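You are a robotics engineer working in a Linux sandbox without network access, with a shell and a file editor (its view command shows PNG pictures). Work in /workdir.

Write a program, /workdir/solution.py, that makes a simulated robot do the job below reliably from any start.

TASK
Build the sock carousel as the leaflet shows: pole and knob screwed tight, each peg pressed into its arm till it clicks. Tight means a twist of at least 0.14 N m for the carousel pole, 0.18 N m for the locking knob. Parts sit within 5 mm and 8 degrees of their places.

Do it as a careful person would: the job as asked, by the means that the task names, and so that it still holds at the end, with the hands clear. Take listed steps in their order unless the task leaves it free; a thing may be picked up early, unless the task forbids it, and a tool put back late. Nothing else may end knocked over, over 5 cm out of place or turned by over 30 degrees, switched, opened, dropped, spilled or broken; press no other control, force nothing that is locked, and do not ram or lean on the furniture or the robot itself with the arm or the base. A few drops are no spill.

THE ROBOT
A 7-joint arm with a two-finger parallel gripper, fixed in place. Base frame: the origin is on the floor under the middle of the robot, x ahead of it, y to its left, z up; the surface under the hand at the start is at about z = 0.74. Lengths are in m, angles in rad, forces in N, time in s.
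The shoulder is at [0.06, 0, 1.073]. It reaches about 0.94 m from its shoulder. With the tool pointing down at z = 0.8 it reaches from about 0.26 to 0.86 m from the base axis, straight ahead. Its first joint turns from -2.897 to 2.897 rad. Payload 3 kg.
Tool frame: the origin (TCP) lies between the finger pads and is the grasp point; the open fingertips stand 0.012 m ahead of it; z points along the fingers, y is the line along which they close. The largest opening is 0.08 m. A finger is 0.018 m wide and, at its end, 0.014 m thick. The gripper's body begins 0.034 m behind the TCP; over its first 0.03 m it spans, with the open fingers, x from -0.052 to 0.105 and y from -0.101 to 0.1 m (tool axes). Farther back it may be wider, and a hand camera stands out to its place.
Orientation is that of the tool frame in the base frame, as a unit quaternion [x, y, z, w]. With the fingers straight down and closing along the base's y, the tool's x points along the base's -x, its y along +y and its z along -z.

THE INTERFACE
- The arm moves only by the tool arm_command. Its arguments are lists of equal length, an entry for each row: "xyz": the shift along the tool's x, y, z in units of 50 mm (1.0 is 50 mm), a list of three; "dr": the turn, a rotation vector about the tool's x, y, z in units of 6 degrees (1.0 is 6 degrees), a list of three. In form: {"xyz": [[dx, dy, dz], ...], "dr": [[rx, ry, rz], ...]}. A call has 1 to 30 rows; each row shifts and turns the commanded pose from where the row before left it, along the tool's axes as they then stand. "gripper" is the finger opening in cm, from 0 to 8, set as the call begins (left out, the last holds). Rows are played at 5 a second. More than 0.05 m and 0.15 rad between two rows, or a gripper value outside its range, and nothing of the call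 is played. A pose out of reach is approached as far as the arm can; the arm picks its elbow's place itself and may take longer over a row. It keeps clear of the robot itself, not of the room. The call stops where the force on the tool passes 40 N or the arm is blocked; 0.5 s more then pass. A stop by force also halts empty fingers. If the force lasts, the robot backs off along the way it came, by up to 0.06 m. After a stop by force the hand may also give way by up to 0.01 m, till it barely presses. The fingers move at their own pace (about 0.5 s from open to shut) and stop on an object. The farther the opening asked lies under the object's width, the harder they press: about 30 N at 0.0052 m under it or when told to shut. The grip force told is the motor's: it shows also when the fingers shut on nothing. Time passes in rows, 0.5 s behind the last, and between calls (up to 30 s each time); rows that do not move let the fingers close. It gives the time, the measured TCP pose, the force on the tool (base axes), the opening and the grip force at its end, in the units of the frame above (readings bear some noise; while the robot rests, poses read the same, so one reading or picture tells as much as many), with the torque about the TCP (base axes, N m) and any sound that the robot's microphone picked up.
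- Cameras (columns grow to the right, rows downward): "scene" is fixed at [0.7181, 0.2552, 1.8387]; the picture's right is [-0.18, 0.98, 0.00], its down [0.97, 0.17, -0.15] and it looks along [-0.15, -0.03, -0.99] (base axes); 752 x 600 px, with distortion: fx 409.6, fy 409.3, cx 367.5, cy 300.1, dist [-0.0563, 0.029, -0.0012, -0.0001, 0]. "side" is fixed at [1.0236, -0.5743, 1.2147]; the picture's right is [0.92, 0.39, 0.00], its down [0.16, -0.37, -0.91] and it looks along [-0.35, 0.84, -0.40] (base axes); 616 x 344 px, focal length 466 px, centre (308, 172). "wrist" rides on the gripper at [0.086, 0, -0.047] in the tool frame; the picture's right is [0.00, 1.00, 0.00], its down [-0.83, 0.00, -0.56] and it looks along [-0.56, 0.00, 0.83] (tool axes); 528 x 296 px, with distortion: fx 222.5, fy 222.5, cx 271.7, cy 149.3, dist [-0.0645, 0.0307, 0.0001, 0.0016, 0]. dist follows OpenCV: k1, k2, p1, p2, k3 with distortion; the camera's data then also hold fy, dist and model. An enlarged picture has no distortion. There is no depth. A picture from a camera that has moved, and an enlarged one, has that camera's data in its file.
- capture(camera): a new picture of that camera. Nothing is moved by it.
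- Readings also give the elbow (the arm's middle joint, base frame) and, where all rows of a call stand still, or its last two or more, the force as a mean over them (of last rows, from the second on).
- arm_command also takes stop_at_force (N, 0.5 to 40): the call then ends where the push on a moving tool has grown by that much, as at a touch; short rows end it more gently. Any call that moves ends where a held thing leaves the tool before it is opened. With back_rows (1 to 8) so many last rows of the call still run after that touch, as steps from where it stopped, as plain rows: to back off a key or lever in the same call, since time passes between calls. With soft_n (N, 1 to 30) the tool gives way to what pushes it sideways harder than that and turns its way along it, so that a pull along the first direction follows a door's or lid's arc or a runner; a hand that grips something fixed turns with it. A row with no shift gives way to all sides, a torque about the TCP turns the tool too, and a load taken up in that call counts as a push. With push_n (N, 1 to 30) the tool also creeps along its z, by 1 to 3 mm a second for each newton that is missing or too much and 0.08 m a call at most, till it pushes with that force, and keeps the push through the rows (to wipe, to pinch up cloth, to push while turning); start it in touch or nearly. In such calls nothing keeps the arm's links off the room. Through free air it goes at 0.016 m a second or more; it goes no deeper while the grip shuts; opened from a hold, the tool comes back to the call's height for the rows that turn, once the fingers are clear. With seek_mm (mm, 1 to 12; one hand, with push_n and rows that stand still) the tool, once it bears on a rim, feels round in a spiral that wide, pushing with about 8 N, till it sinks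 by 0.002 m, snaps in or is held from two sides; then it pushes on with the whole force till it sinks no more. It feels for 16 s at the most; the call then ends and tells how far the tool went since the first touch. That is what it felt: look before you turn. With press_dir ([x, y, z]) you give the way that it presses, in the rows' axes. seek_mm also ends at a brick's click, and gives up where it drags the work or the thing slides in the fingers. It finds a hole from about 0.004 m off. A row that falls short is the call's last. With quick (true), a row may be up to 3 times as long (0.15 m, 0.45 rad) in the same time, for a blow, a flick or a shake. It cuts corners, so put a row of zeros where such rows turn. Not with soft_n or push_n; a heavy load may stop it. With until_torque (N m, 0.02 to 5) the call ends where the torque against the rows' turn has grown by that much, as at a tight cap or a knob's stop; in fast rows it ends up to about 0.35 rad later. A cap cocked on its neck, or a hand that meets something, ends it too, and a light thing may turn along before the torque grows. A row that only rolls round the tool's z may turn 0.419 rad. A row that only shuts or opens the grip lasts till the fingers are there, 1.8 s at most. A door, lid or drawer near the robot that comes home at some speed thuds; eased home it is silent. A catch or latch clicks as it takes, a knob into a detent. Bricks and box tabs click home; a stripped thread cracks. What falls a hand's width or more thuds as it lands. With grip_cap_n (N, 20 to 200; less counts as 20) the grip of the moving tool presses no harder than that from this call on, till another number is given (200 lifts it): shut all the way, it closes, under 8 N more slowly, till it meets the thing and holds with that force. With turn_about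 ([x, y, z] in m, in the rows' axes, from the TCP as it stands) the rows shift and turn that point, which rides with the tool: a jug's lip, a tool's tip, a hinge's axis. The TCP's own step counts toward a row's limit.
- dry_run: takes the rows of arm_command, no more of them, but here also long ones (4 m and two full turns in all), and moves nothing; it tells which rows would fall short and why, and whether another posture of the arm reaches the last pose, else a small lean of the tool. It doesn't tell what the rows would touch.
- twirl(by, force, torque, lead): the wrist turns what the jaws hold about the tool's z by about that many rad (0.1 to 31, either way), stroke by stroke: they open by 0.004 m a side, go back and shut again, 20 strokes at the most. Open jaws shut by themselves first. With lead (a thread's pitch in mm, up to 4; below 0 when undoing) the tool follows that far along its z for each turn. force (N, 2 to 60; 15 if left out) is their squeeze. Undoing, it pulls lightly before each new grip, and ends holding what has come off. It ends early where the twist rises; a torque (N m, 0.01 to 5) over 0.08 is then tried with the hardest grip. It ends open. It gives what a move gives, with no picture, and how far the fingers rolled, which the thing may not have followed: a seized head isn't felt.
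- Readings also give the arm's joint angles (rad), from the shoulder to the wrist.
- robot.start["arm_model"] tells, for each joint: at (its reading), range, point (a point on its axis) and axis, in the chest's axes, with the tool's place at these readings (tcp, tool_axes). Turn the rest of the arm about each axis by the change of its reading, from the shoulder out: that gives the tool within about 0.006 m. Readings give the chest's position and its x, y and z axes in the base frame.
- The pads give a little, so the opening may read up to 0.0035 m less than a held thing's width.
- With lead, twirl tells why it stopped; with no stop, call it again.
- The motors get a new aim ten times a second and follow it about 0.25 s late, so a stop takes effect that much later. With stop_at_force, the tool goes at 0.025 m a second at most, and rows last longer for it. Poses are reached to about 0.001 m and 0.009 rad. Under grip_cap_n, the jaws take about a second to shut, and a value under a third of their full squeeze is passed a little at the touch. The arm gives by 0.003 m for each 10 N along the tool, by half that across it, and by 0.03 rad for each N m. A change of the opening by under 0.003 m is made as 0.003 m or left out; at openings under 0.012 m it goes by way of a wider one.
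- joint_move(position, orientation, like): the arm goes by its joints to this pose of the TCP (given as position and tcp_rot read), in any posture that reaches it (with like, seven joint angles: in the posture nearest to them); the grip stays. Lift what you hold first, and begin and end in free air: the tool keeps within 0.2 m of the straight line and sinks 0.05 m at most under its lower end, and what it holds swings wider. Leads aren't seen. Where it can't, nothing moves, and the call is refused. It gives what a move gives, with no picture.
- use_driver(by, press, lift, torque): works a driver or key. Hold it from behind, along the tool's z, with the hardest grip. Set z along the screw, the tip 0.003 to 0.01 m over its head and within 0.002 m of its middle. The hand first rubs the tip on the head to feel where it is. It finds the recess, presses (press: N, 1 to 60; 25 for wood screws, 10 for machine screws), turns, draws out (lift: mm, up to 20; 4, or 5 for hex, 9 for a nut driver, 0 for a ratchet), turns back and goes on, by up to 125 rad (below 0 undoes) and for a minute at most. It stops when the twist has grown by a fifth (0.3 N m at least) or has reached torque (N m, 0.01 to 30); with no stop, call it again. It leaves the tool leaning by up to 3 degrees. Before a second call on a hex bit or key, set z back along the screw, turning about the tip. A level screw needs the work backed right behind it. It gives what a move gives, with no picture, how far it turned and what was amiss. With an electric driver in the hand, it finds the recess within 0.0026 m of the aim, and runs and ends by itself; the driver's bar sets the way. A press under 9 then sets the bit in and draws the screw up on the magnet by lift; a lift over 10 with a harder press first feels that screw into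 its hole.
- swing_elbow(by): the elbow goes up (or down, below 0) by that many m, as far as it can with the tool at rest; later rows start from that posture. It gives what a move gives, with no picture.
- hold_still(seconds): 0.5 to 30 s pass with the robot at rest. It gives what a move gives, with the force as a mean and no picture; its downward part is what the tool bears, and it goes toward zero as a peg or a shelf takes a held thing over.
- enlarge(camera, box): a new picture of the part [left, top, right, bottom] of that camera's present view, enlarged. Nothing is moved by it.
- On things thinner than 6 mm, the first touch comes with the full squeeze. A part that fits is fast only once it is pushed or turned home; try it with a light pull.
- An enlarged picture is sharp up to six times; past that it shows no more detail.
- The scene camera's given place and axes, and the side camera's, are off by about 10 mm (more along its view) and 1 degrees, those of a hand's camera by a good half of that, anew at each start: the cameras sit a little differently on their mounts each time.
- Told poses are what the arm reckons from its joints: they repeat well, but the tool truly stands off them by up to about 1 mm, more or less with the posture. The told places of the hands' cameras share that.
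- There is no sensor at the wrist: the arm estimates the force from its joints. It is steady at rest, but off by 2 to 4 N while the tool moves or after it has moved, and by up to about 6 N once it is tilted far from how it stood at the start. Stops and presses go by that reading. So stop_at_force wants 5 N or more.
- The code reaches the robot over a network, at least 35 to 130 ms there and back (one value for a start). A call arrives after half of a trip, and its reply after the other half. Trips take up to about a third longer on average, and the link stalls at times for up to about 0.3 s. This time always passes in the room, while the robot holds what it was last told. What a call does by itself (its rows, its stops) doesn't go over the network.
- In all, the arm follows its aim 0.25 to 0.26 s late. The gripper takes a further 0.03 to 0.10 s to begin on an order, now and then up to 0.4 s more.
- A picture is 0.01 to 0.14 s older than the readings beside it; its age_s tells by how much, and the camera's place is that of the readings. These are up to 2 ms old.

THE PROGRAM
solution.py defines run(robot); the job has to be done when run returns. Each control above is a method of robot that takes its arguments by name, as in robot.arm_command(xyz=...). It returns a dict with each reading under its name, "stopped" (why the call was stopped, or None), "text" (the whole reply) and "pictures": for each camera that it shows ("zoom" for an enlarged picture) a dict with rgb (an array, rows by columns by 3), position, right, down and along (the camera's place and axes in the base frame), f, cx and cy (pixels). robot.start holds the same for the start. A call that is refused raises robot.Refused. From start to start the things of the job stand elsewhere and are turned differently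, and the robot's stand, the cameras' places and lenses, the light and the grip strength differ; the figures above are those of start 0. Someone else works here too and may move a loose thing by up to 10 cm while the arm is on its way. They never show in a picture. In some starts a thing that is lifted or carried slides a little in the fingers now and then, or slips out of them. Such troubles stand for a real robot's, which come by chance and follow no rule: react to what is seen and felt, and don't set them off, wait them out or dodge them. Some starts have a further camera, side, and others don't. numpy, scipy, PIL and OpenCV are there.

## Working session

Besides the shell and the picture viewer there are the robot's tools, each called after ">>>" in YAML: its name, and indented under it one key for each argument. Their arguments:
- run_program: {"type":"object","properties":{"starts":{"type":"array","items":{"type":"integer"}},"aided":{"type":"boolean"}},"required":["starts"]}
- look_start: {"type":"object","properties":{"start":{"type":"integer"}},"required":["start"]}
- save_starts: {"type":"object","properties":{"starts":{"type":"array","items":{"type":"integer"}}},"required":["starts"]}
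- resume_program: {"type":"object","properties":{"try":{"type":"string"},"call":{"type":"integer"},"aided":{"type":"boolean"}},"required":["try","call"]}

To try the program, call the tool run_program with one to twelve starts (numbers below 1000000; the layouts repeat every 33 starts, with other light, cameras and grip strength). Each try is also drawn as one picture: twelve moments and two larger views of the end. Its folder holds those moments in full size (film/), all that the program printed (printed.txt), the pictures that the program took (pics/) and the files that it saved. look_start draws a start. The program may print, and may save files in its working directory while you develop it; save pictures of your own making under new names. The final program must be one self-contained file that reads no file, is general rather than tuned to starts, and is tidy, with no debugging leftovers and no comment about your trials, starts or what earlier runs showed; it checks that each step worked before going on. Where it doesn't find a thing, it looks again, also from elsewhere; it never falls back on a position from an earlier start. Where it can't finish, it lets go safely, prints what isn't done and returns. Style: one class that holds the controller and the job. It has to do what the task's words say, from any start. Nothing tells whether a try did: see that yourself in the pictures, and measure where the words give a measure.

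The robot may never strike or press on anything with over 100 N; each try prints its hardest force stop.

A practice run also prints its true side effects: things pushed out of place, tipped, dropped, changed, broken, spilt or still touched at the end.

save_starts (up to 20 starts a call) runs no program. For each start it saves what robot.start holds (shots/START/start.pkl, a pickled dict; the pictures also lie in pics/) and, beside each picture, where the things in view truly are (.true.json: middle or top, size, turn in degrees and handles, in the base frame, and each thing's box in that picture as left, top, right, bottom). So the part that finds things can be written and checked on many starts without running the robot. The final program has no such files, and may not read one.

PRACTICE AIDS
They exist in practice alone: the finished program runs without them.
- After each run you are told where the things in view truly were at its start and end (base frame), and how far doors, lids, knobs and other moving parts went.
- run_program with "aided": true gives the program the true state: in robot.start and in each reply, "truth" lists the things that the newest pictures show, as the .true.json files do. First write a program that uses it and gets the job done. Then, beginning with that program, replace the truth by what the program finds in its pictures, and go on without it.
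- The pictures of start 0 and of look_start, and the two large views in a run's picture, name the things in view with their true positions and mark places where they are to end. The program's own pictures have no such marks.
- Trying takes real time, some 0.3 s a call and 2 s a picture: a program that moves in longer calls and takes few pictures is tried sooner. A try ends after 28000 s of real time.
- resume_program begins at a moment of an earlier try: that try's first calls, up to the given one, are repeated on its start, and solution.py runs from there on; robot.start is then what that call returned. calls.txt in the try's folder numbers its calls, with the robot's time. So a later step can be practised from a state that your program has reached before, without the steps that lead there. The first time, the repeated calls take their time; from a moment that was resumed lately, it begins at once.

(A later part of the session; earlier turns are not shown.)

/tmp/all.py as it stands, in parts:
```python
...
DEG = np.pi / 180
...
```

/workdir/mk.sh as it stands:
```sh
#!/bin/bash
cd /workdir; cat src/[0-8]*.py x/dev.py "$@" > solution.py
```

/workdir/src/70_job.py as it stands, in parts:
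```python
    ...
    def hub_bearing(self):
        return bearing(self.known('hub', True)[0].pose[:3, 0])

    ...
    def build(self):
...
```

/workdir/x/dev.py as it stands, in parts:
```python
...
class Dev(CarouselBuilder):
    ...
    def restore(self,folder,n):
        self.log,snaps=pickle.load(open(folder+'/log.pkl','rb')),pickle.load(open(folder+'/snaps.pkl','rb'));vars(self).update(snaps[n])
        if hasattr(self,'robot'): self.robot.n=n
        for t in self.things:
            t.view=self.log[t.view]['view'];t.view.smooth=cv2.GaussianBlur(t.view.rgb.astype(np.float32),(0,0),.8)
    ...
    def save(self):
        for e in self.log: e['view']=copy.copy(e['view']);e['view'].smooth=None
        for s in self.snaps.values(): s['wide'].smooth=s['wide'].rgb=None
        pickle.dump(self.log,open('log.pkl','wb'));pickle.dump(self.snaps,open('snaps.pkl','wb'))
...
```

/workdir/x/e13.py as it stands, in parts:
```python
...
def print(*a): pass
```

```bash
cd /workdir && wc -l src/*.py && cat res.sh && tail -40 solution.py
```

```text
    20 src/00_head.py
    77 src/10_geom.py
    67 src/20_kin.py
   123 src/30_shapes.py
   199 src/40_vision.py
   165 src/45_spot.py
   118 src/47_hand.py
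   247 src/50_robot.py
   300 src/55_see.py
   279 src/60_plan.py
   500 src/70_job.py
     4 src/90_run.py
  2099 total
#!/bin/bash
# res.sh RUN CALL [steps]
cd /workdir; cat > /tmp/res.py <<F
def run(robot):
    robot.start.setdefault('pictures',{})['wrist']=dict(rgb=np.zeros((8,8,3),np.uint8),f=1,cx=1,cy=1,right=X,down=Y,along=Z,position=X)
    c=Dev(robot);c.restore('/workdir/runs/$1',$2);m=c.missing;stop=max(len(m())-${3:-99},0);c.missing=lambda:m()*(len(m())>stop)
    try: c.build()
    finally:
        c.save();print('t %d cpu %.0f'%(c.reply['time_s'],time.process_time()),len(c.errors),'; '.join(list(dict.fromkeys(c.errors))[:5]))
F
./mk.sh /tmp/res.py
    def discover(self,view,*a):
        self.quiet=True;t=super().discover(view,*a);self.quiet=False
        if t: dbg('  found',t.kind,np.round(self.middle(t)*1e3,1),'tilt %.0f merit %.2f'%(np.arccos(min(1,t.pose[2,2]))/DEG,t.merit));view.fits.append((t.kind,inverse(self.camera(view))@t.pose,t.merit))
        return t
    def plan(self,kind):
        p=super().plan(kind)
        if not p: dbg('  plan none',[np.round(self.middle(t)*1e3) for t in self.wanted(kind)]);return p
        T=p.path[0]
        dbg('  plan',kind,np.round(self.middle(p.thing)*1e3),'c%.1f slant %.0f lean %.0f w%.0f o%.0f'%(p.cost,np.arccos(-T[2,2])/DEG,np.arcsin(T[2,1])/DEG,p.width/MM,p.opening/MM),'rough' if p.rough else '','stage' if p.socket.base is None else '',len(p.path),'in_hand',np.round(p.in_hand[:3,3]*1e3,1));return p
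    def plan_shove(self,kind):
        p=super().plan_shove(kind)
        if p: T=p.path[0];dbg('  plan shove',np.round(T[:3,3]*1e3),np.round((T-p.path[1])[:3,3]*1e3),'slant %.0f c%.1f'%(np.arccos(-T[2,2])/DEG,p.cost))
        return p
    def snug_up(self,knob):
        b=self.hub_bearing();super().snug_up(knob);dbg('  snug %.1f'%(wrapped(self.hub_bearing()-b)/DEG))
    def calibrate(self,foot):
        super().calibrate(foot);dbg('  cal',np.round(self.camera_error[:3,3]*1e3,1),np.round(turn_between(np.eye(4),self.camera_error)/DEG,2),foot.pose[:3,3])
    def save(self):
        for e in self.log: e['view']=copy.copy(e['view']);e['view'].smooth=None
        for s in self.snaps.values(): s['wide'].smooth=s['wide'].rgb=None
        pickle.dump(self.log,open('log.pkl','wb'));pickle.dump(self.snaps,open('snaps.pkl','wb'))
def _trace(name):
    f=getattr(Dev,name)
    def g(self,*a,**k):
        dbg('>',name,*[x.kind if hasattr(x,'kind') else x for x in a if isinstance(x,(str,int,float)) or hasattr(x,'kind')]);t=time.process_time()
        try: return f(self,*a,**k)
        except Exception as e:
            if not hasattr(e,'told'): e.told=1;dbg('!',name,repr(e)[:200]);self.errors.append('%s@%d: %s'%(name,self.reply['time_s'],str(e)[:60]))
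            raise
        finally:
            if time.process_time()-t>3: dbg('<',name,'cpu %.1f'%(time.process_time()-t))
    setattr(Dev,name,g)
for _n in 'travel jump view_from observe survey calibrate pick put_down attach insert release check_seated screw_pole tighten_pole twirl screw_knob snug_up press_peg locate_carousel plan plan_shove slide return_tray'.split():
    if hasattr(Dev,_n): _trace(_n)
def run(robot):
    robot.start.setdefault('pictures',{})['wrist']=dict(rgb=np.zeros((8,8,3),np.uint8),f=1,cx=1,cy=1,right=X,down=Y,along=Z,position=X)
    c=Dev(robot);c.restore('/workdir/runs/039_start106',263);m=c.missing;stop=max(len(m())-1,0);c.missing=lambda:m()*(len(m())>stop)
    try: c.build()
    finally:
        c.save();print('t %d cpu %.0f'%(c.reply['time_s'],time.process_time()),len(c.errors),'; '.join(list(dict.fromkeys(c.errors))[:5]))
```

```bash
cd /workdir && cat src/70_job.py src/90_run.py
```

```text
    # ------------------------------------------------------------ handling parts

    def approach(self, kind):
        """Goes to where the way to a part begins, and plans anew after a close look until the plan holds."""
        view = None
        for looks in range(6):
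            self.search(kind)
            if self.rack_is_under_arms() and self.failures < 4:
                self.return_tray()
            plan = self.plan(kind) or self.draw_tray(kind) and self.plan(kind) or self.plan_shove(kind)
            if not plan:
                for thing in self.wanted(kind):
                    self.forget(thing)
                raise RuntimeError(f'the hand does not get at the {kind}')
            thing, start = plan.thing, plan.path[-1]
            near = np.linalg.norm(start[:3, 3] - self.aim[:3, 3]) < 0.025 and np.linalg.norm(turn_between(start, self.aim)) < 25 * DEG
            self.grip(plan.opening)
            if not (near and thing.view is view):
                self.travel(start)
            if near and thing.view is view or looks == 5:
                self.settle(start, MM)
                return plan
            view = self.look(self.middle(thing), 0.1 if kind in ('pole', 'arm') else 0.055)
            self.observe(view, [kind])

    def feel_along(self, path):
        """Goes gently along a path from its last pose to its first, and back out if it is held up."""
        for k in reversed(range(len(path) - 1)):
            self.follow([path[k]], step=0.01, stop_at_force=9)
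            if np.linalg.norm(self.tool[:3, 3] - path[k][:3, 3]) > 3 * MM:
                self.follow(path[k + 1:], step=0.02)
                raise RuntimeError('the fingers met something')

    def pick(self, kind):
        """Takes a part, and returns the socket that the grasp was chosen for."""
        plan = self.approach(kind)
        thing = plan.thing
        if not plan.socket:
            self.feel_along(plan.path)
            self.follow(plan.path[1:], step=0.005)
            self.forget(thing)
            raise RuntimeError(f'the {kind} had to be pushed free')
        thing.misses.append(plan.path[0])
        self.feel_along(plan.path)
        self.grip(0)
        under, over = (3.5 * MM, 1.2 * MM) if plan.width > 11.5 * MM and not plan.rough else (4 * MM, 4 * MM)
        if not (5 * MM if plan.rough else plan.width - under) < self.reply['opening'] < plan.width + over:
            self.grip(plan.opening)
            self.follow(plan.path[1:])
            raise RuntimeError(f'the fingers did not close on the {kind}')
        thing.in_hand = inverse(self.tool) @ plan.path[0] @ plan.in_hand
        thing.in_hand[1, 3] = plan.in_hand[1, 3]
        thing.gripped, thing.setbacks, thing.rough = thing.in_hand, 0, plan.rough
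        thing.width, thing.opening, self.held = plan.width, self.reply['opening'], thing
        self.move(*plan.path[1:], step=0.01, stop_at_force=15)
        return plan.socket

    def draw_tray(self, kind):
        """At a long reach the hand has to slant, and the rack is in its way: slides the peg tray nearer. Returns whether it did."""
        tray = self.known('peg tray')[0]
        far = any(np.linalg.norm(self.middle(thing)[:2]) > 0.78 for thing in self.wanted(kind))
        if self.tray_home is not None or not self.open_sockets(kind) or not far:
            return False
        beside = self.obstacles([thing for thing in self.others(tray) if not self.lies_in(tray, thing)])
        way, length = -np.sign(tray.pose[:2, 0] @ tray.pose[:2, 3]) * tray.pose[:3, 0], 0
        cloud = apply(tray.pose, SHAPES[tray.kind].cloud[::5])
        while length < 0.085 and beside.query(cloud + (length + 0.01) * way)[0].min() > 0.012:
            length += 0.01
        home = tray.pose
        for part in (1, 0.7, 0.4):
            path = length * part > 0.015 and self.slide_path(tray, shifted(home, length * part * way))
            if path:
                self.tray_home = home
                self.slide(tray, path)
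                return True
        return False

    def rack_is_under_arms(self):
        """Whether all the pegs that are left stand under the carousel's arms because their tray was drawn near."""
        return self.tray_home is not None and self.open_sockets('peg') and all(
            not lying(peg) and self.from_foot(self.middle(peg)) < 0.2 for peg in self.wanted('peg'))

    def return_tray(self):
        """Slides the peg tray back to where it stood."""
        tray = self.known('peg tray')[0]
        path = self.slide_path(tray, self.tray_home)
        if path:
            self.slide(tray, path)
        if np.linalg.norm((tray.pose - self.tray_home)[:2, 3]) > 0.015 or np.linalg.norm(turn_between(tray.pose, self.tray_home)) > 8 * DEG:
            raise RuntimeError('the peg tray is not back in its place')
        self.tray_home = None

    def lies_in(self, tray, thing):
        return not thing.attached and np.all(np.abs(apply(inverse(tray.pose), self.middle(thing))[:2]) < SHAPES[tray.kind].corners.max(0)[:2])

    def slide_path(self, tray, goal):
        """The easiest path that takes the tray by its rack to the goal pose, last pose first; or None."""
        holds = [pose(np.array([x, RACK_LINE, 53]) * MM, facing_down(azimuth, pitch * DEG))
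                 for x in range(-100, 101, 25) for azimuth in (0, np.pi) for pitch in (0, 20, -20, 40)]
        paths = [[backed(goal @ hold), goal @ hold, tray.pose @ hold, backed(tray.pose @ hold)] for hold in holds]
        k = self.easiest(paths, 0.045, self.obstacles(self.others(tray)), [3 * abs(hold[0, 3]) for hold in holds])[1]
        return None if k is None else paths[k]

    def slide(self, tray, path):
        """Slides the tray with what lies in it along the path, and looks where it all has come to."""
        self.grip(0.045)
        self.travel(path[3])
        self.feel_along(path[2:])
        self.grip(0)
        before = self.tool
        if abs(self.reply['opening'] - 0.0225) < 4 * MM:
            self.follow([path[1]], step=0.005, swing=0.03, stop_at_force=20)
            motion = pose(self.tool[:3, 3] * (1, 1, 0), about_z(bearing(self.tool[:3, 1]) - bearing(before[:3, 1]))) @ pose(-before[:3, 3] * (1, 1, 0))
            for thing in [thing for thing in self.things if self.lies_in(tray, thing)]:
                thing.pose = motion @ thing.pose
        self.grip(0.045)
        self.follow([backed(self.aim)], step=0.02)
        self.look_over(tray)

    def fit_held(self, view):
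        """Measures how the held part sits in the fingers: as it was gripped, or else having slid."""
        thing, frame = self.held, self.tool @ pose(rotation=turn(90 * DEG * X))
        views = [view] + ([self.look(self.tool[:3, 3], 1)] if thing.kind in ('pole', 'arm') else [])
        thing.pose = self.tool @ thing.gripped
        result = self.fit([thing], views, (1.5, 1.2, 0.5), (1, 1.5), 3, 3, frame)
        if result.match < 0.8:
            slid = self.fit([thing], views, (6, 6, 0.7), (1, 1.5), 12, 12, frame)
            result = slid if slid.match > result.match + 0.08 else result
        if result.match < 0.62:
            thing.setbacks += 1
            raise RuntimeError(f'the {thing.kind} is not seen in the fingers')
        thing.pose = result.motion @ thing.pose
        thing.in_hand = inverse(self.tool) @ thing.pose

    def well_held(self):
        """Whether the held part is fit to go on as it is held. If not, it is laid down and taken anew."""
        return not self.held.rough and self.held.setbacks < 3 and abs(self.reply['opening'] - self.held.opening) < 2 * MM

    def fit_base(self, base, view, needed=True):
        """Measures where the part of the carousel is that takes the next part."""
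        least = (0.7 if self.held.kind == 'arm' else 0.55) - 0.025 * min(self.failures, 5)
        for slack in (1.5, 5) if needed else (1,):
            if base.kind == 'arm':
                result, moved = self.fit([base], [view], (slack, slack, slack / 2), 1, 1, 3 * slack, base.pose @ pose(RING_RADIUS * X)), [base]
            else:
                spin = 2 * slack if base.kind == 'hub' else 0.01
                result, moved = self.fit([base], [view], (slack, slack, 0.3), 0.01, spin, 2 * slack, base.pose), self.carousel()
            if result.match > least and result.count > 20:
                for thing in moved:
                    thing.pose = result.motion @ thing.pose
                return
        if needed:
            self.locate_carousel()
            raise RuntimeError(f'the {base.kind} is not seen in its place')

    def seated_tool(self, placing):
        """The tool's pose that puts the held part, as it now sits in the fingers, into its socket."""
        thing, seat = self.held, self.seat(placing.socket)
        if placing.socket.spins > 1:
            axes = placing.tool[:3, :3] @ thing.in_hand[:3, :3]
            seat = pose(seat[:3, 3], least_turn(axes[:, 2], Z) @ axes)
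        return seat @ inverse(thing.in_hand)

    def lower(self, goal, beyond):
        """Goes down to goal, and that far beyond, till the touch. Returns how high over goal it ends."""
        self.follow([shifted(goal, -beyond * Z)], step=0.005, stop_at_force=7)
        return self.tool[2, 3] - goal[2, 3]

    def line_up(self, placing):
        """Brings the held part over its socket and lines it up by sight. Returns the tool's pose that seats it."""
        thing, base, join = self.held, placing.socket.base, JOINS[self.held.kind]
        in_sight = self.in_sight(base, shifted(placing.tool, (join.depth + 15 * MM) * Z))
        if not in_sight:
            mouth = apply(placing.seat, join.nose + join.depth * Z)
            self.view_from(mouth, 0.17, like=placing.tool)
            self.fit_base(base, self.look(mouth, 0.07))
        path = [shifted(self.seated_tool(placing), (join.depth + gap) * Z) for gap in (15 * MM, HOVER)]
        self.travel(path[1])
        self.feel_along(path)
        for gap, tolerance in ((8 * MM, 3 * MM), (3 * MM, 0.35 * MM)):
            view = self.look(apply(thing.pose, join.nose), 0.06)
            self.fit_held(view)
            self.fit_base(base, view, in_sight)
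            goal = self.seated_tool(placing)
            self.settle(shifted(goal, (join.depth + gap) * Z), tolerance)
        return goal

    def insert(self, placing):
        """Lets the held part go in its socket, feeling for the hole if need be; lifts it clear if that fails."""
        thing, beyond = self.held, 0 if self.held.kind == 'peg' else 3 * MM
        thing.setbacks, self.clicks = thing.setbacks + 1, 0
        try:
            goal = self.line_up(placing)
            if self.lower(goal, beyond) > 3.5 * MM:
                down = (self.aim[:3, :3].T @ -Z).tolist()
                self.command([(0, 0, 0)] * 2, [(0, 0, 0)] * 2, push_n=6, seek_mm=min(2 + thing.setbacks, 4), press_dir=down)
                strayed, goal[:2, 3] = np.linalg.norm((self.tool - goal)[:2, 3]) > 4.5 * MM, self.tool[:2, 3]
                if strayed or self.lower(goal, beyond) > 3.5 * MM:
                    raise RuntimeError(f'the {thing.kind} does not go in')
        except RuntimeError:
            rise = placing.tool[2, 3] + placing.socket.depth + HOVER - self.aim[2, 3]
            self.follow([shifted(self.aim, max(0, rise) * Z)], step=0.005)
            if self.held:
                raise
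            self.grip(0.08)  # it has slipped out, and may have dropped into its socket
        else:
            self.release()

    def release(self):
        thing, self.held = self.held, None
        self.grip(thing.width + RELEASE)
        self.follow([backed(self.tool)], step=0.02)
        return thing

    def put_down(self, placing=None):
        """Lays the held part down, on any free place unless one is given."""
        placing = placing or self.first_placing(self.resting_places(self.held, {}))
        if not placing:
            raise RuntimeError(f'there is nowhere to put the {self.held.kind}')
        self.travel(shifted(placing.tool, (placing.socket.depth + HOVER) * Z))
        self.lower(placing.tool, 0)
        thing = self.release()
        thing.misses = []
        if placing.socket.righting:
            self.forget(thing)

    def attach(self, kind):
        """Brings one part of that kind into its socket, by way of a new grasp if need be."""
        for _ in range(4):
            sockets = [] if self.held else [self.pick(kind)]
            placing = self.first_placing([socket for socket in sockets + self.open_sockets(kind) if not socket.base or self.well_held()])
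            if placing and placing.socket.base:
                thing = self.held
                self.insert(placing)
                self.check_seated(thing, placing.socket)
                self.sockets = [socket for socket in self.sockets if socket is not placing.socket]
                return self.add_to_carousel(thing)
            self.put_down(placing)
        raise RuntimeError(f'the {kind} could not be brought to the carousel')

    def first_placing(self, sockets):
        thing, obstacles = self.held, self.obstacles()
        return next(filter(None, (self.placing(thing.in_hand, thing.width, socket, obstacles) for socket in sockets)), None)

    def check_seated(self, thing, socket):
        """Looks whether the part that was let go has stayed in its socket."""
        seat = self.seat(socket)
        if thing.kind == 'arm':
            seat = seat @ pose(25 * MM * X, turn(3.5 * DEG * Y)) @ pose(-25 * MM * X)
        elif thing.kind == 'hub':
            seat = pose(seat[:3, 3], about_z(bearing(thing.pose[:3, 0])))
        elif thing.kind == 'peg':
            seat = pose(seat[:3, 3] - 13.5 * MM * Z, thing.pose[:3, :3])
        else:
            seat = pose(seat[:3, 3])
        thing.pose, thing.socket = seat, socket
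        if not self.is_in_place(thing, 0.55):
            self.forget(thing)
            raise RuntimeError(f'the {thing.kind} has not stayed in its place')

    def is_in_place(self, thing, fair):
        """Whether a part shows in its socket: clearly from here, or else fairly once the carousel is found anew."""
        base, before = thing.socket.base, inverse(thing.socket.base.pose) @ thing.pose
        for slack, least in ((1, 0.7), (2.5, fair)):
            if slack > 1:
                self.locate_carousel()
                thing.pose = base.pose @ before
            views = [self.look(self.middle(thing), 0.07)]
            if thing.kind == 'arm':
                result = self.fit([thing], views, slack, 2, 4, 15, thing.pose)
            elif thing.kind == 'peg':
                result = self.fit([thing], views, (slack, slack, 6), 2 * slack, 2, 6)
            else:
                result = self.fit([thing], views, slack, 0.3 * slack, 2 * slack, 6)
            if result.match > least:
                thing.pose = result.motion @ thing.pose
                return True
        return False

    def add_to_carousel(self, base):
        """Counts the thing as part of the carousel and opens the sockets that it has."""
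        self.things = self.others(base) + [base]
        base.attached, base.fast, base.turns = True, base.kind in ('foot', 'hub', 'arm'), THREAD_TURNS.get(base.kind)
        for kind, join in JOINS.items():
            for k in range(5 if kind == 'arm' else 1) if join.base == base.kind else ():
                yaw = bearing(base.pose[:3, 3]) + HUB_YAW - bearing(base.pose[:3, 0]) if kind == 'hub' else k * 72 * DEG
                self.sockets.append(Record(kind=kind, base=base, seat=pose(join.seat, about_z(yaw)), depth=join.depth, spins=join.spins, cost=0))

    def locate_carousel(self):
        """Finds the carousel anew, for it may have been shifted or turned."""
        foot, parts = self.known('foot')[0], self.carousel()
        centre, poses = foot.pose[:3, 3], [thing.pose for thing in parts]
        self.view_from(centre + 0.08 * Z, 0.38, unit(0.45 * heading(bearing(centre)) - Z))
        view = self.look(centre + 0.08 * Z, 0.21)
        camera, depth = self.camera(view), depth_map(view, self.bodies(view, self.others(*parts)))
        spotted = max(spot(view, camera, evidence(view, 'foot', camera), depth, STANCES['foot'][0], self.ground),
                      key=lambda guess: guess[0], default=(0, foot.pose))[1][:3, 3]
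        places = [centre] + [np.append(spotted[:2], TABLE)] * int(np.linalg.norm((spotted - centre)[:2]) > 0.01)
        best = 0.4, np.eye(4)
        for place, spin in itertools.product(places, np.arange(-36, 36, 12) * DEG if self.known('hub', True) else [0]):
            guess = pose(place, about_z(spin)) @ pose(-centre)
            for thing, T in zip(parts, poses):
                thing.pose = guess @ T
            result = self.fit([thing for thing in parts if thing.kind in ('foot', 'hub', 'arm')], [view], (6, 6, 0.1), 0.01, 4, 15, pose(place))
            if result.match - 0.1 * abs(spin) > best[0]:
                best = result.match - 0.1 * abs(spin), result.motion @ guess
        for thing, T in zip(parts, poses):
            thing.pose = best[1] @ T

    # ------------------------------------------------------------ fastening

    def reach_over(self, thing, height, opening, pitches=(0,), stroke=0.0):
        """Goes to just short of a point on the thing's axis, with room to turn by stroke there. Returns the tool's axes."""
        point = thing.pose[:3, 3] + height * Z
        tools = [[pose(point, facing_down(azimuth - part * stroke, pitch * DEG)) for part in (0, 0.5, 1)]
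                 for azimuth in np.arange(0, 360, 15) * DEG for pitch in pitches]
        nearness = [0.03 * np.linalg.norm(turn_between(self.aim, path[0])) ** 2 for path in tools]
        paths = [[backed(path[0]), *path, backed(path[-1])] for path in tools]
        k = self.easiest(paths, opening, self.obstacles(self.others(thing)), nearness)[1]
        if k is None:
            raise RuntimeError(f'the {thing.kind} is out of reach')
        self.grip(opening)
        self.travel(paths[k][0])
        return tools[k][0][:3, :3]

    def measure(self, thing, height):
        """Refits a part of the carousel that is being screwed down. Returns how high it stands over the table."""
        view = self.look(thing.pose[:3, 3] + height * Z, 0.06)
        for slack in (2, 7):
            result = self.fit([thing], [view], (slack, slack, 2.5), 0.01, 0.01, 2 * slack)
            if result.match > 0.55:
                for part in self.carousel():
                    part.pose = shifted(part.pose, result.values[:3] * (1, 1, part is thing))
                return thing.pose[2, 3] - TABLE
        self.locate_carousel()
        raise RuntimeError(f'the {thing.kind} is not seen on the carousel')

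    def straddle(self, thing, height, opening):
        """Lowers the open fingers round a part that is to be turned from above. Returns the tool's pose there."""
        axes = self.reach_over(thing, height, opening, stroke=2.6)
        self.measure(thing, height)
        goal = pose(thing.pose[:3, 3] + height * Z, axes)
        self.settle(shifted(goal, 0.025 * Z), 2 * MM)
        if self.lower(goal, 0) > 3 * MM:
            raise RuntimeError(f'the fingers do not get round the {thing.kind}')
        self.settle(goal, 0.6 * MM)
        return goal

    def twirl(self, thing, height, opening, **options):
        """Spins a part down its thread from above. Returns whether the twist rose."""
        goal = self.straddle(thing, height, opening)
        reply = self.note(self.robot.twirl(lead=THREAD_PITCH, **options))
        self.aim = self.tool
        thing.pose = shifted(thing.pose, (self.tool[2, 3] - goal[2, 3]) * Z)
        self.grip(opening)
        self.move(shifted(self.aim, RETREAT * Z))
        thing.turns -= abs(reply['fingers rolled']) / (2 * np.pi)
        return 'rose to the torque' in reply['text'] or 'too hard' in reply['text']

    def screw_pole(self, pole):
        """Spins the pole down by its spindle to just short of the thread's end, and tightens it by its wider collar."""
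        for spare in (0, 0, 0.3, 0.6, 1.5):
            while pole.turns > 0.1:
                if self.twirl(pole, 0.152, 0.026, by=2 * np.pi * (pole.turns - 0.05), force=15):
                    break
            if self.tighten_pole(pole):
                pole.pose[2, 3] = TABLE + 30 * MM
                return
            pole.turns = spare
        raise RuntimeError('the pole does not turn tight')

    def tighten_pole(self, pole, stroke=51 * DEG, step=3 * DEG):
        """One stroke about the pole with a slanted grip on its collar. Returns whether the twist rose well above the bare hand's."""
        axes = self.reach_over(pole, 0.119, 0.05, (50, 55), stroke + 4 * step)
        self.measure(pole, 0.119)
        centre = pole.pose[:3, 3] + 0.119 * Z
        self.move(backed(pose(centre, axes), 2 * MM), step=0.01, stop_at_force=9)
        twists, tight = [], False
        for count in range(1, int(stroke / step) + 5):
            self.move(backed(pose(centre, about_z(-count * step) @ axes), 2 * MM))
            twists.append(self.reply['wrist_torque'][2])
            if count == 4:
                self.grip(0)
            tight = count >= 8 and np.mean(twists[-4:]) > np.mean(twists[:4]) + 0.22
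            if tight:
                break
        self.grip(0.05)
        self.follow([backed(self.aim)])
        return tight

    def screw_knob(self, knob):
        """Spins the knob down until it turns no further at well over the twist that is asked for, and snugs it up."""
        for _ in range(8):
            by = 2 * np.pi * min(abs(knob.turns) + 0.08, 4.9)
            if self.tight_bearing is None and self.twirl(knob, 0.019, 0.052, by=by, force=12, torque=0.3) and knob.turns < 0.5:
                for arm in self.known('arm', True):
                    arm.pose = pose(arm.pose[:3, 3] * (1, 1, 0) + (TABLE + 156.8 * MM) * Z, about_z(bearing(arm.pose[:3, 0])) @ turn(1.5 * DEG * Y))
                self.locate_carousel()
                self.tight_bearing = self.hub_bearing()
            if self.tight_bearing is not None:
                return self.snug_up(knob)
        raise RuntimeError('the knob does not turn tight')

    def hub_bearing(self):
        return bearing(self.known('hub', True)[0].pose[:3, 0])

    def snug_up(self, knob):
        """The pole may have been turned back a little: a firm stroke on the knob takes both threads to their ends, where the fingers slip."""
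        stroke = 15 * DEG + max(0, wrapped(self.hub_bearing() - self.tight_bearing))
        self.straddle(knob, 0.019, 0.052)
        self.grip(0)
        self.follow([self.aim @ pose(rotation=about_z(stroke))], swing=0.03)
        self.grip(0.052)
        self.move(shifted(self.aim, RETREAT * Z))
        self.locate_carousel()
        self.tight_bearing = self.hub_bearing()

    def press_peg(self, peg):
        """Presses the peg down with the shut fingertips till it clicks, but not so far that the carousel tips."""
        axes = self.reach_over(peg, 0.072, 0, (0, 15, -15, 30, -30))
        goal = pose(apply(peg.pose, 0.06 * Z) - 0.012 * axes[:, 2], axes)
        self.settle(shifted(goal, 0.01 * Z), MM)
        touch = self.lower(goal, 0.02) + goal[2, 3]
        for depth in [5 * MM] + 16 * [2 * MM]:
            self.command([-depth * axes[2]])
            self.aim = shifted(self.aim, -depth * Z)
            if self.clicks or self.reply['wrist_force'][2] > min(28 + 3 * self.failures, 35) or self.tool[2, 3] < touch - 9 * MM:
                break
        self.move(shifted(goal, 0.03 * Z), step=0.008)
        self.locate_carousel()
        if not self.clicks:
            raise RuntimeError('the peg does not click')
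        # A sideways push on an arm can turn the pole back.
        self.known('knob', True)[0].fast = wrapped(self.hub_bearing() - self.tight_bearing) < 1.5 * DEG

    def fasten(self, part):
        """Makes a part fast. If that keeps failing and the part is not there, its socket counts as open again."""
        if self.failures > 1 and not self.is_in_place(part, 0.4):
            self.sockets = [socket for socket in self.sockets if socket.base is not part] + [part.socket]
            return self.forget(part)
        {'pole': self.screw_pole, 'knob': self.screw_knob, 'peg': self.press_peg}[part.kind](part)
        part.fast = True

    # ------------------------------------------------------------ the whole job

    def persist(self, step, tries):
        """Runs a step, and again where it goes wrong."""
        for self.failures in range(tries):
            try:
                return step()
            except (RuntimeError, self.robot.Refused) as error:
                reason = error
        raise RuntimeError(reason)

    def missing(self):
        """The kinds of the parts that are still to be fitted and made fast, in the leaflet's order."""
        return [kind for kind, count in PART_COUNTS.items() for _ in range(count - sum(part.fast for part in self.known(kind, True)))]

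    def advance(self):
        """Does the next step: makes fast the part that was last put on, or else puts on the next.

        Before the first arm goes on, pegs that the arms would shut in are laid within easy reach.
        """
        kind = self.missing()[0]
        for part in self.known(kind, True):
            if not part.fast:
                return self.fasten(part)
        if self.held and self.held.kind != kind:
            self.put_down()
        elif kind == 'arm' and not self.held and not self.open_sockets('peg') and self.wanted('peg') and self.early_tries:
            self.early_tries -= 1
            self.pick('peg')
        else:
            self.attach(kind)

    def build(self):
        try:
            while self.missing():
                self.persist(self.advance if self.carousel() else self.survey, 12)
            print('The carousel is built.')
        except RuntimeError as error:
            print(f'The carousel is not finished, for {error}. Still to be fitted: {", ".join(self.missing())}.')
        self.withdraw()

    def withdraw(self):
        """Puts down what is still held, puts the peg tray back if it was moved, and takes the hand clear."""
        try:
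            if self.held:
                self.persist(self.put_down, 2)
        except RuntimeError:
            self.held = None
            self.lower(self.aim, self.aim[2, 3] - TABLE - 0.02)
            self.grip(0.08)
        try:
            if self.tray_home is not None:
                self.persist(self.return_tray, 4)
        except RuntimeError as error:
            print(f'The place is not tidied, for {error}.')
        self.follow([shifted(self.aim, 0.1 * Z)])


def run(robot):
    CarouselBuilder(robot).build()
```

>>> resume_program:
  try: "039_start106"
  call: 263

```text
start 106: the program ran to its end; ended at 671 s after 32 calls; force stops 0; side effects: none; picture: runs/046_start106/film.png
truly, at the start (base frame, m): weighted carousel foot middle [0.484, 0.411, 0.761], turned 4.0 degrees; slotted hub middle [0.716, 0.292, 0.764], turned 85.0 degrees; carousel arm middle [0.179, 0.394, 0.755], turned -33.0 degrees; carousel arm middle [0.21, 0.441, 0.755], turned -33.0 degrees; carousel arm middle [0.24, 0.488, 0.755], turned -33.0 degrees; carousel arm middle [0.271, 0.535, 0.755], turned -33.0 degrees; carousel arm middle [0.302, 0.582, 0.755], turned -33.0 degrees; carousel pole middle [0.843, 0.233, 0.83], turned -36.0 degrees; locking knob middle [0.755, 0.176, 0.76], turned 33.0 degrees; swivel peg middle [0.585, 0.167, 0.777], turned -36.0 degrees; swivel peg middle [0.625, 0.137, 0.777], turned -36.0 degrees; swivel peg middle [0.802, 0.121, 0.752], turned -144.0 degrees; swivel peg middle [0.84, 0.172, 0.752], turned -141.0 degrees; swivel peg middle [0.72, 0.039, 0.752], turned -35.0 degrees; green arm tray middle [0.24, 0.488, 0.746], turned -33.0 degrees
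truly, at the end (base frame, m): weighted carousel foot middle [0.484, 0.41, 0.761], turned 1.0 degrees; slotted hub middle [0.484, 0.41, 0.91], turned -132.0 degrees; carousel arm middle [0.492, 0.492, 0.904], turned 85.0 degrees; carousel arm middle [0.564, 0.428, 0.905], turned 13.0 degrees; carousel arm middle [0.409, 0.443, 0.905], turned 156.0 degrees; carousel arm middle [0.526, 0.339, 0.905], turned -59.0 degrees; carousel arm middle [0.429, 0.348, 0.905], turned -131.0 degrees; carousel pole middle [0.484, 0.41, 0.856], turned 170.0 degrees; locking knob middle [0.484, 0.41, 0.933], turned 69.0 degrees; swivel peg middle [0.585, 0.167, 0.777], turned -36.0 degrees; swivel peg middle [0.625, 0.137, 0.777], turned -36.0 degrees; swivel peg middle [0.802, 0.121, 0.752], turned -144.0 degrees; swivel peg middle [0.84, 0.172, 0.752], turned -141.0 degrees; swivel peg middle [0.72, 0.039, 0.752], turned -35.0 degrees
The carousel is built.
t 670 cpu 6 0
```

```bash
cd /workdir && cat runs/046_start106/debug.txt | head -80; cat runs/046_start106/calls.txt | tail -34 | cut -c1-220; ls runs | tail -12
```

```text
   .0 497.1 [481.9 409.2 991.6] F [0.8, 0.6, -1.1] Mz 0.08 o 0.048 q [0.6, 0.2, 0.2, 2.0, -0.1, 0.9, -3.2] 1.18 times; it has an f, cx and cy of its own
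@ 263 advance knob 0
> screw_knob knob
> twirl knob 0.019 0.052
   .264 498.1 [481.8 409.8 992.4] F [1.6, 0.4, -1.3] Mz 0.05 o 0.052 q [0.6, 0.2, 0.2, 2.0, -0.1, 0.9, -3.2]
> travel
   .265 500.2 [484.2 411.6 990.7] F [1.4, 0.9, 0.2] Mz 0.11 o 0.052 q [0.6, 0.2, 0.2, 2.0, -0.1, 0.9, -2.8]
look 105
  fit knob [105] match [1.] n 83 [ 0.3 -0.2  0. ] [-0.  0. -0. -0.] at [484.1 410.9 926.6] tilt 0.0
   .267 501.1 [483.7 411.2 971.3] F [0.4, 0.1, 0.1] Mz 0.1 o 0.052 q [0.6, 0.2, 0.2, 2.0, -0.1, 0.9, -2.9]
   .268 502.9 [484.2 411.1 945. ] F [0.8, -0.6, 1.0] Mz 0.16 o 0.052 q [0.6, 0.3, 0.2, 2.0, -0.1, 0.8, -2.9]
   .269 503.7 [484.1 411.1 945.2] F [0.8, -0.6, 1.0] Mz 0.17 o 0.052 q [0.6, 0.3, 0.2, 2.0, -0.1, 0.8, -2.9]
   .270 569.9 [483.2 411.  940.6] F [0.4, -0.1, -0.7] Mz 0.14 o 0.0574 q [0.8, 0.3, 0.0, 2.1, -0.0, 0.8, 1.8] fingers rolled: 20.42 strokes: 7
   .271 570.9 [483.2 411.  940.6] F [0.4, 0.0, -0.6] Mz 0.14 o 0.0524 q [0.8, 0.3, 0.0, 2.1, -0.0, 0.8, 1.8]
   .272 571.9 [483.3 410.9 985.6] F [0.2, 0.0, -1.4] Mz 0.12 o 0.0524 q [0.8, 0.2, 0.0, 2.0, -0.0, 0.9, 1.8]
> twirl knob 0.019 0.052
> travel
   .273 578.6 [483.3 411.9 986.1] F [1.3, 0.4, 0.4] Mz 0.13 o 0.0524 q [0.4, 0.2, 0.4, 2.0, -0.1, 0.9, -1.5]
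   .274 582.0 [483.5 411.2 986.2] F [1.0, -0.6, 0.1] Mz 0.09 o 0.0524 q [0.2, 0.3, 0.6, 2.0, -0.2, 0.9, -3.0]
look 106
  fit knob [106] match [1.] n 83 [-0.3  0.1  0.9] [-0.  0. -0. -0.] at [483.8 410.9 922.5] tilt 0.0
   .276 582.9 [483.3 411.3 967.1] F [0.0, 0.1, 1.2] Mz 0.05 o 0.0524 q [0.3, 0.3, 0.5, 2.0, -0.2, 0.9, -3.0]
   .277 584.7 [483.6 410.9 941.8] F [-0.1, 0.2, 0.8] Mz 0.16 o 0.0524 q [0.3, 0.3, 0.5, 2.0, -0.2, 0.8, -3.0]
   .278 585.5 [483.6 410.9 941.9] F [-0.2, 0.2, 0.8] Mz 0.15 o 0.0524 q [0.3, 0.3, 0.5, 2.0, -0.2, 0.8, -3.0]
   .279 648.4 [483.3 410.6 939. ] F [0.3, 0.9, 0.3] Mz 0.15 o 0.058 q [0.6, 0.3, 0.2, 2.1, -0.1, 0.8, 0.7] fingers rolled: 16.598 strokes: 7 stopped: the twist at the wrist rose to the torque asked for
   .280 649.3 [483.4 410.6 939. ] F [0.3, 1.0, 0.1] Mz 0.15 o 0.052 q [0.6, 0.3, 0.2, 2.1, -0.1, 0.8, 0.7]
   .281 650.3 [482.8 410.6 984. ] F [1.3, 0.8, -1.5] Mz -0.06 o 0.052 q [0.6, 0.2, 0.2, 2.0, -0.1, 0.9, 0.7]
> locate_carousel
> view_from 0.38
> travel
   .282 652.6 [ 404.8  346.7 1103.3] F [1.3, 0.1, 1.0] Mz 0.05 o 0.052 q [0.6, -0.2, 0.2, 2.2, 0.1, 1.1, 0.1]
look 107
  fit foot [107] match [0.95 0.   0.66 0.46 0.08 0.   0.06] n 279 [3.2 1.3 0. ] [-0.   0.   7.4  0. ] at [486.8 413.1 739.5] tilt 0.0
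  fit foot [107] match [0.95 0.   0.68 0.5  0.08 0.   0.05] n 285 [ 2.5  1.1 -0. ] [ 0.   0.  -3.9 -0. ] at [486.1 412.9 739.5] tilt 0.0
  fit foot [107] match [0.89 0.   0.45 1.   1.   1.   0.91] n 293 [-0.1 -0.6  0. ] [-0.  -0.  14.4  0. ] at [483.5 411.2 739.5] tilt 0.0
  fit foot [107] match [0.92 0.   0.38 1.   1.   1.   0.91] n 294 [-0.1 -0.6  0. ] [-0.  -0.   2.4  0. ] at [483.4 411.2 739.5] tilt 0.0
  fit foot [107] match [0.9  0.25 0.39 1.   1.   1.   0.91] n 289 [-0.1 -0.6  0. ] [-0.  -0.  -9.6 -0. ] at [483.4 411.2 739.5] tilt 0.0
  fit foot [107] match [0.96 1.   0.23 0.07 0.2  0.19 0.14] n 268 [3.1 1.4 0. ] [ 0.   0.  -3.3 -0. ] at [486.6 413.2 739.5] tilt 0.0
> snug_up knob
> travel
   .284 656.6 [484.6 410.5 984.5] F [1.1, 0.6, -0.2] Mz 0.07 o 0.052 q [0.6, 0.2, 0.2, 2.0, -0.1, 0.9, -0.8]
look 108
  fit knob [108] match [0.98] n 82 [-0.1  0.7 -2. ] [-0. -0. -0. -0.] at [483.6 411.1 918.1] tilt 0.0
   .286 657.5 [483.4 411.3 962.2] F [1.9, -0.3, -0.4] Mz 0.06 o 0.052 q [0.6, 0.3, 0.2, 2.0, -0.1, 0.9, -0.8]
   .287 659.2 [483.8 410.9 936.8] F [1.9, 0.0, 0.7] Mz 0.16 o 0.052 q [0.6, 0.3, 0.2, 2.1, -0.1, 0.8, -0.7]
   .288 660.0 [483.9 410.9 936.9] F [1.9, -0.2, 0.8] Mz 0.16 o 0.052 q [0.6, 0.3, 0.2, 2.1, -0.1, 0.8, -0.7]
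   .289 661.5 [483.6 410.9 936.9] F [1.5, -0.1, 0.6] Mz 0.16 o 0.0377 q [0.6, 0.3, 0.2, 2.1, -0.1, 0.8, -0.7]
   .290 663.9 [484.2 410.9 937.1] F [1.9, 0.3, 1.4] Mz 0.32 o 0.0366 q [0.6, 0.3, 0.2, 2.1, -0.1, 0.8, -0.5]
   .291 664.9 [484.1 410.9 937. ] F [0.9, 0.5, 0.8] Mz 0.1 o 0.0516 q [0.6, 0.3, 0.2, 2.1, -0.1, 0.8, -0.5]
   .292 665.9 [483.  410.9 982. ] F [1.8, -0.2, -1.8] Mz -0.05 o 0.0516 q [0.6, 0.2, 0.2, 2.0, -0.1, 0.9, -0.5]
> locate_carousel
> view_from 0.38
> travel
   .293 668.1 [ 404.1  347.  1103. ] F [1.0, -0.9, -0.6] Mz -0.03 o 0.0516 q [0.6, -0.2, 0.2, 2.2, 0.0, 1.1, 0.1]
look 109
  fit foot [109] match [0.97 0.54 0.5  0.5  0.11 0.   0.05] n 291 [3.3 0.7 0. ] [-0. -0.  5.  0.] at [486.6 412.6 739.5] tilt 0.0
  fit foot [109] match [0.98 0.8  0.41 0.28 0.26 0.   0.12] n 298 [ 2.9  0.6 -0. ] [-0.  -0.   6.7  0. ] at [486.2 412.5 739.5] tilt 0.0
  fit foot [109] match [0.91 0.46 0.5  1.   1.   1.   0.88] n 304 [ 0.4 -1.3  0. ] [-0.  -0.   8.5  0. ] at [483.7 410.6 739.5] tilt 0.0
  fit foot [109] match [0.96 0.46 0.4  1.   1.   1.   0.91] n 303 [ 0.4 -1.3  0. ] [-0.  -0.  -3.5 -0. ] at [483.7 410.6 739.5] tilt 0.0
  fit foot [109] match [0.97 0.83 0.62 0.97 0.17 0.98 0.46] n 289 [ 1.4  0.2 -0. ] [  0.   -0.  -14.8  -0. ] at [484.7 412.1 739.5] tilt 0.0
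  fit foot [109] match [0.96 0.64 0.15 0.05 0.14 0.19 0.11] n 278 [ 3.2  0.6 -0. ] [-0.  -0.   1.6  0. ] at [486.5 412.5 739.5] tilt 0.0
  snug -3.5
< screw_knob cpu 3.6
   .295 670.6 [ 404.7  347.8 1203.3] F [2.0, -0.2, -1.6] Mz 0.0 o 0.0516 q [0.6, -0.2, 0.2, 2.0, 0.0, 1.4, 0.1]
262 497.0 s arm_command
263 497.1 s enlarge
264 498.1 s arm_command
265 500.2 s arm_command
266 500.3 s enlarge
267 501.1 s arm_command
268 502.9 s arm_command
269 503.7 s arm_command
270 569.9 s twirl
271 570.9 s arm_command
272 571.9 s arm_command
273 578.6 s arm_command
274 582.0 s arm_command
275 582.1 s enlarge
276 582.9 s arm_command
277 584.7 s arm_command
278 585.5 s arm_command
279 648.4 s twirl
280 649.3 s arm_command
281 650.3 s arm_command
282 652.6 s arm_command
283 652.7 s enlarge
284 656.6 s arm_command
285 656.6 s enlarge
286 657.5 s arm_command
287 659.2 s arm_command
288 660.0 s arm_command
289 661.5 s arm_command
290 663.9 s arm_command
291 664.9 s arm_command
292 665.9 s arm_command
293 668.1 s arm_command
294 668.2 s enlarge
295 670.6 s arm_command
039_start110
039_start111
039_start112
039_start113
039_start83
040_start82
041_start82
042_start82
043_start82
044_start106
045_start85
046_start106
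```

```bash
cd /workdir && cp solution.py /tmp/sol_res.py && cat > solution.py <<'F'
def run(robot):
    robot.hold_still(seconds=0.5)
F
grep -n "^@" runs/039_start106/debug.txt | head -30; cat x/knob.py
```

```text
77:@ 19 advance pole 0
119:@ 41 advance pole 0
167:@ 78 advance hub 0
210:@ 99 advance arm 0
234:@ 106 advance arm 1
288:@ 130 advance arm 0
326:@ 146 advance arm 1
338:@ 151 advance arm 2
389:@ 176 advance arm 0
437:@ 198 advance arm 0
487:@ 223 advance arm 0
531:@ 246 advance knob 0
569:@ 263 advance knob 0
606:@ 283 advance peg 0
647:@ 300 advance peg 0
672:@ 313 advance peg 0
714:@ 332 advance peg 0
743:@ 343 advance peg 0
822:@ 376 advance peg 0
851:@ 387 advance peg 0
928:@ 422 advance peg 0
955:@ 431 advance peg 0
1007:@ 447 advance peg 1
1098:@ 489 advance peg 0
def run(robot):
    robot.start.setdefault('pictures',{})['wrist']=dict(rgb=np.zeros((8,8,3),np.uint8),f=1,cx=1,cy=1,right=X,down=Y,along=Z,position=X)
    c=Dev(robot)
    for r in RUNS:
        S=pickle.load(open(f'/workdir/runs/{r}/snaps.pkl','rb'))
        for n in S:
            if abs(S[n]['reply']['time_s']-robot.start['time_s'])<3 and np.allclose(S[n]['reply']['position'],robot.start['position'],atol=.003): at=r,n
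    c.restore('/workdir/runs/'+at[0],at[1])
    def tell(w):
        c.locate_carousel()
        print(w,[(t['name'][-4:],t['yaw']) for t in robot.capture(camera='wrist')['truth'] if t['name'][-4:] in('foot','pole','knob',' hub')])
    tell('start');knob=c.known('knob')[0]
    for tq in (.3,.3,.5):
        t0=knob.turns;r=c.twirl(knob,.019,.052,by=.9,force=12,torque=tq)
        tell('%s %s rolled %.1f'%(tq,r,(t0-knob.turns)*360))
RUNS=['039_start106','038_start85']
```

>>> resume_program:
  try: "046_start106"
  call: 283

```text
start 106: the program ran to its end; ended at 654 s after 1 calls; force stops 0; side effects: none; picture: runs/047_start106/film.png
truly, at the start (base frame, m): weighted carousel foot middle [0.484, 0.411, 0.761], turned 4.0 degrees; slotted hub middle [0.716, 0.292, 0.764], turned 85.0 degrees; carousel arm middle [0.179, 0.394, 0.755], turned -33.0 degrees; carousel arm middle [0.21, 0.441, 0.755], turned -33.0 degrees; carousel arm middle [0.24, 0.488, 0.755], turned -33.0 degrees; carousel arm middle [0.271, 0.535, 0.755], turned -33.0 degrees; carousel arm middle [0.302, 0.582, 0.755], turned -33.0 degrees; carousel pole middle [0.843, 0.233, 0.83], turned -36.0 degrees; locking knob middle [0.755, 0.176, 0.76], turned 33.0 degrees; swivel peg middle [0.585, 0.167, 0.777], turned -36.0 degrees; swivel peg middle [0.625, 0.137, 0.777], turned -36.0 degrees; swivel peg middle [0.802, 0.121, 0.752], turned -144.0 degrees; swivel peg middle [0.84, 0.172, 0.752], turned -141.0 degrees; swivel peg middle [0.72, 0.039, 0.752], turned -35.0 degrees; green arm tray middle [0.24, 0.488, 0.746], turned -33.0 degrees
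truly, at the end (base frame, m): weighted carousel foot middle [0.483, 0.411, 0.761], turned 2.0 degrees; slotted hub middle [0.483, 0.411, 0.91], turned -128.0 degrees; carousel arm middle [0.486, 0.493, 0.905], turned 88.0 degrees; carousel arm middle [0.562, 0.433, 0.905], turned 16.0 degrees; carousel arm middle [0.406, 0.439, 0.905], turned 160.0 degrees; carousel arm middle [0.53, 0.343, 0.905], turned -55.0 degrees; carousel arm middle [0.433, 0.346, 0.905], turned -128.0 degrees; carousel pole middle [0.483, 0.411, 0.856], turned 174.0 degrees; locking knob middle [0.483, 0.411, 0.933], turned 74.0 degrees; swivel peg middle [0.585, 0.167, 0.777], turned -36.0 degrees; swivel peg middle [0.625, 0.137, 0.777], turned -36.0 degrees; swivel peg middle [0.802, 0.121, 0.752], turned -144.0 degrees; swivel peg middle [0.84, 0.172, 0.752], turned -141.0 degrees; swivel peg middle [0.72, 0.039, 0.752], turned -35.0 degrees; green arm tray middle [0.24, 0.488, 0.746], turned -33.0 degrees
```

```bash
cd /workdir && grep -n "^@" runs/038_start82/debug.txt | tail -14; cat > /tmp/res.py <<F
def run(robot):
    robot.start.setdefault('pictures',{})['wrist']=dict(rgb=np.zeros((8,8,3),np.uint8),f=1,cx=1,cy=1,right=X,down=Y,along=Z,position=X)
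    c=Dev(robot);c.restore('/workdir/runs/039_start106',300);m=c.missing;stop=max(len(m())-2,0);c.missing=lambda:m()*(len(m())>stop)
    c.tight_bearing=c.hub_bearing()-3*DEG
    try: c.build()
    finally:
        c.save();print('t %d cpu %.0f'%(c.reply['time_s'],time.process_time()),len(c.errors),'; '.join(list(dict.fromkeys(c.errors))[:5]))
F
./mk.sh /tmp/res.py
```

```text
453:@ 214 advance knob 0
494:@ 234 advance knob 0
536:@ 259 advance peg 0
581:@ 279 advance peg 0
603:@ 289 advance peg 0
647:@ 309 advance peg 0
670:@ 320 advance peg 0
721:@ 340 advance peg 0
741:@ 348 advance peg 0
790:@ 369 advance peg 1
815:@ 381 advance peg 2
844:@ 396 advance peg 0
867:@ 407 advance peg 0
990:@ 453 advance peg 0
```

>>> resume_program:
  try: "039_start106"
  call: 300

```text
start 106: the program ran to its end; ended at 769 s after 58 calls; force stops 0; side effects: none; picture: runs/048_start106/film.png
truly, at the start (base frame, m): weighted carousel foot middle [0.484, 0.411, 0.761], turned 4.0 degrees; slotted hub middle [0.716, 0.292, 0.764], turned 85.0 degrees; carousel arm middle [0.179, 0.394, 0.755], turned -33.0 degrees; carousel arm middle [0.21, 0.441, 0.755], turned -33.0 degrees; carousel arm middle [0.24, 0.488, 0.755], turned -33.0 degrees; carousel arm middle [0.271, 0.535, 0.755], turned -33.0 degrees; carousel arm middle [0.302, 0.582, 0.755], turned -33.0 degrees; carousel pole middle [0.843, 0.233, 0.83], turned -36.0 degrees; locking knob middle [0.755, 0.176, 0.76], turned 33.0 degrees; swivel peg middle [0.585, 0.167, 0.777], turned -36.0 degrees; swivel peg middle [0.625, 0.137, 0.777], turned -36.0 degrees; swivel peg middle [0.802, 0.121, 0.752], turned -144.0 degrees; swivel peg middle [0.84, 0.172, 0.752], turned -141.0 degrees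; swivel peg middle [0.72, 0.039, 0.752], turned -35.0 degrees; green arm tray middle [0.24, 0.488, 0.746], turned -33.0 degrees
truly, at the end (base frame, m): weighted carousel foot middle [0.483, 0.41, 0.761], turned 2.0 degrees; slotted hub middle [0.484, 0.41, 0.91], turned -131.0 degrees; carousel arm middle [0.491, 0.492, 0.904], turned 85.0 degrees; carousel arm middle [0.564, 0.429, 0.904], turned 14.0 degrees; carousel arm middle [0.408, 0.442, 0.905], turned 157.0 degrees; carousel arm middle [0.527, 0.34, 0.905], turned -58.0 degrees; carousel arm middle [0.43, 0.348, 0.905], turned -131.0 degrees; carousel pole middle [0.483, 0.41, 0.856], turned 171.0 degrees; locking knob middle [0.483, 0.41, 0.933], turned 70.0 degrees; swivel peg middle [0.617, 0.442, 0.885], turned -7.0 degrees; swivel peg middle [0.495, 0.546, 0.885], turned 117.0 degrees; swivel peg middle [0.802, 0.121, 0.752], turned -144.0 degrees; swivel peg middle [0.839, 0.171, 0.752], turned -141.0 degrees; swivel peg middle [0.72, 0.038, 0.752], turned -35.0 degrees
The carousel is built.
t 768 cpu 12 0
```

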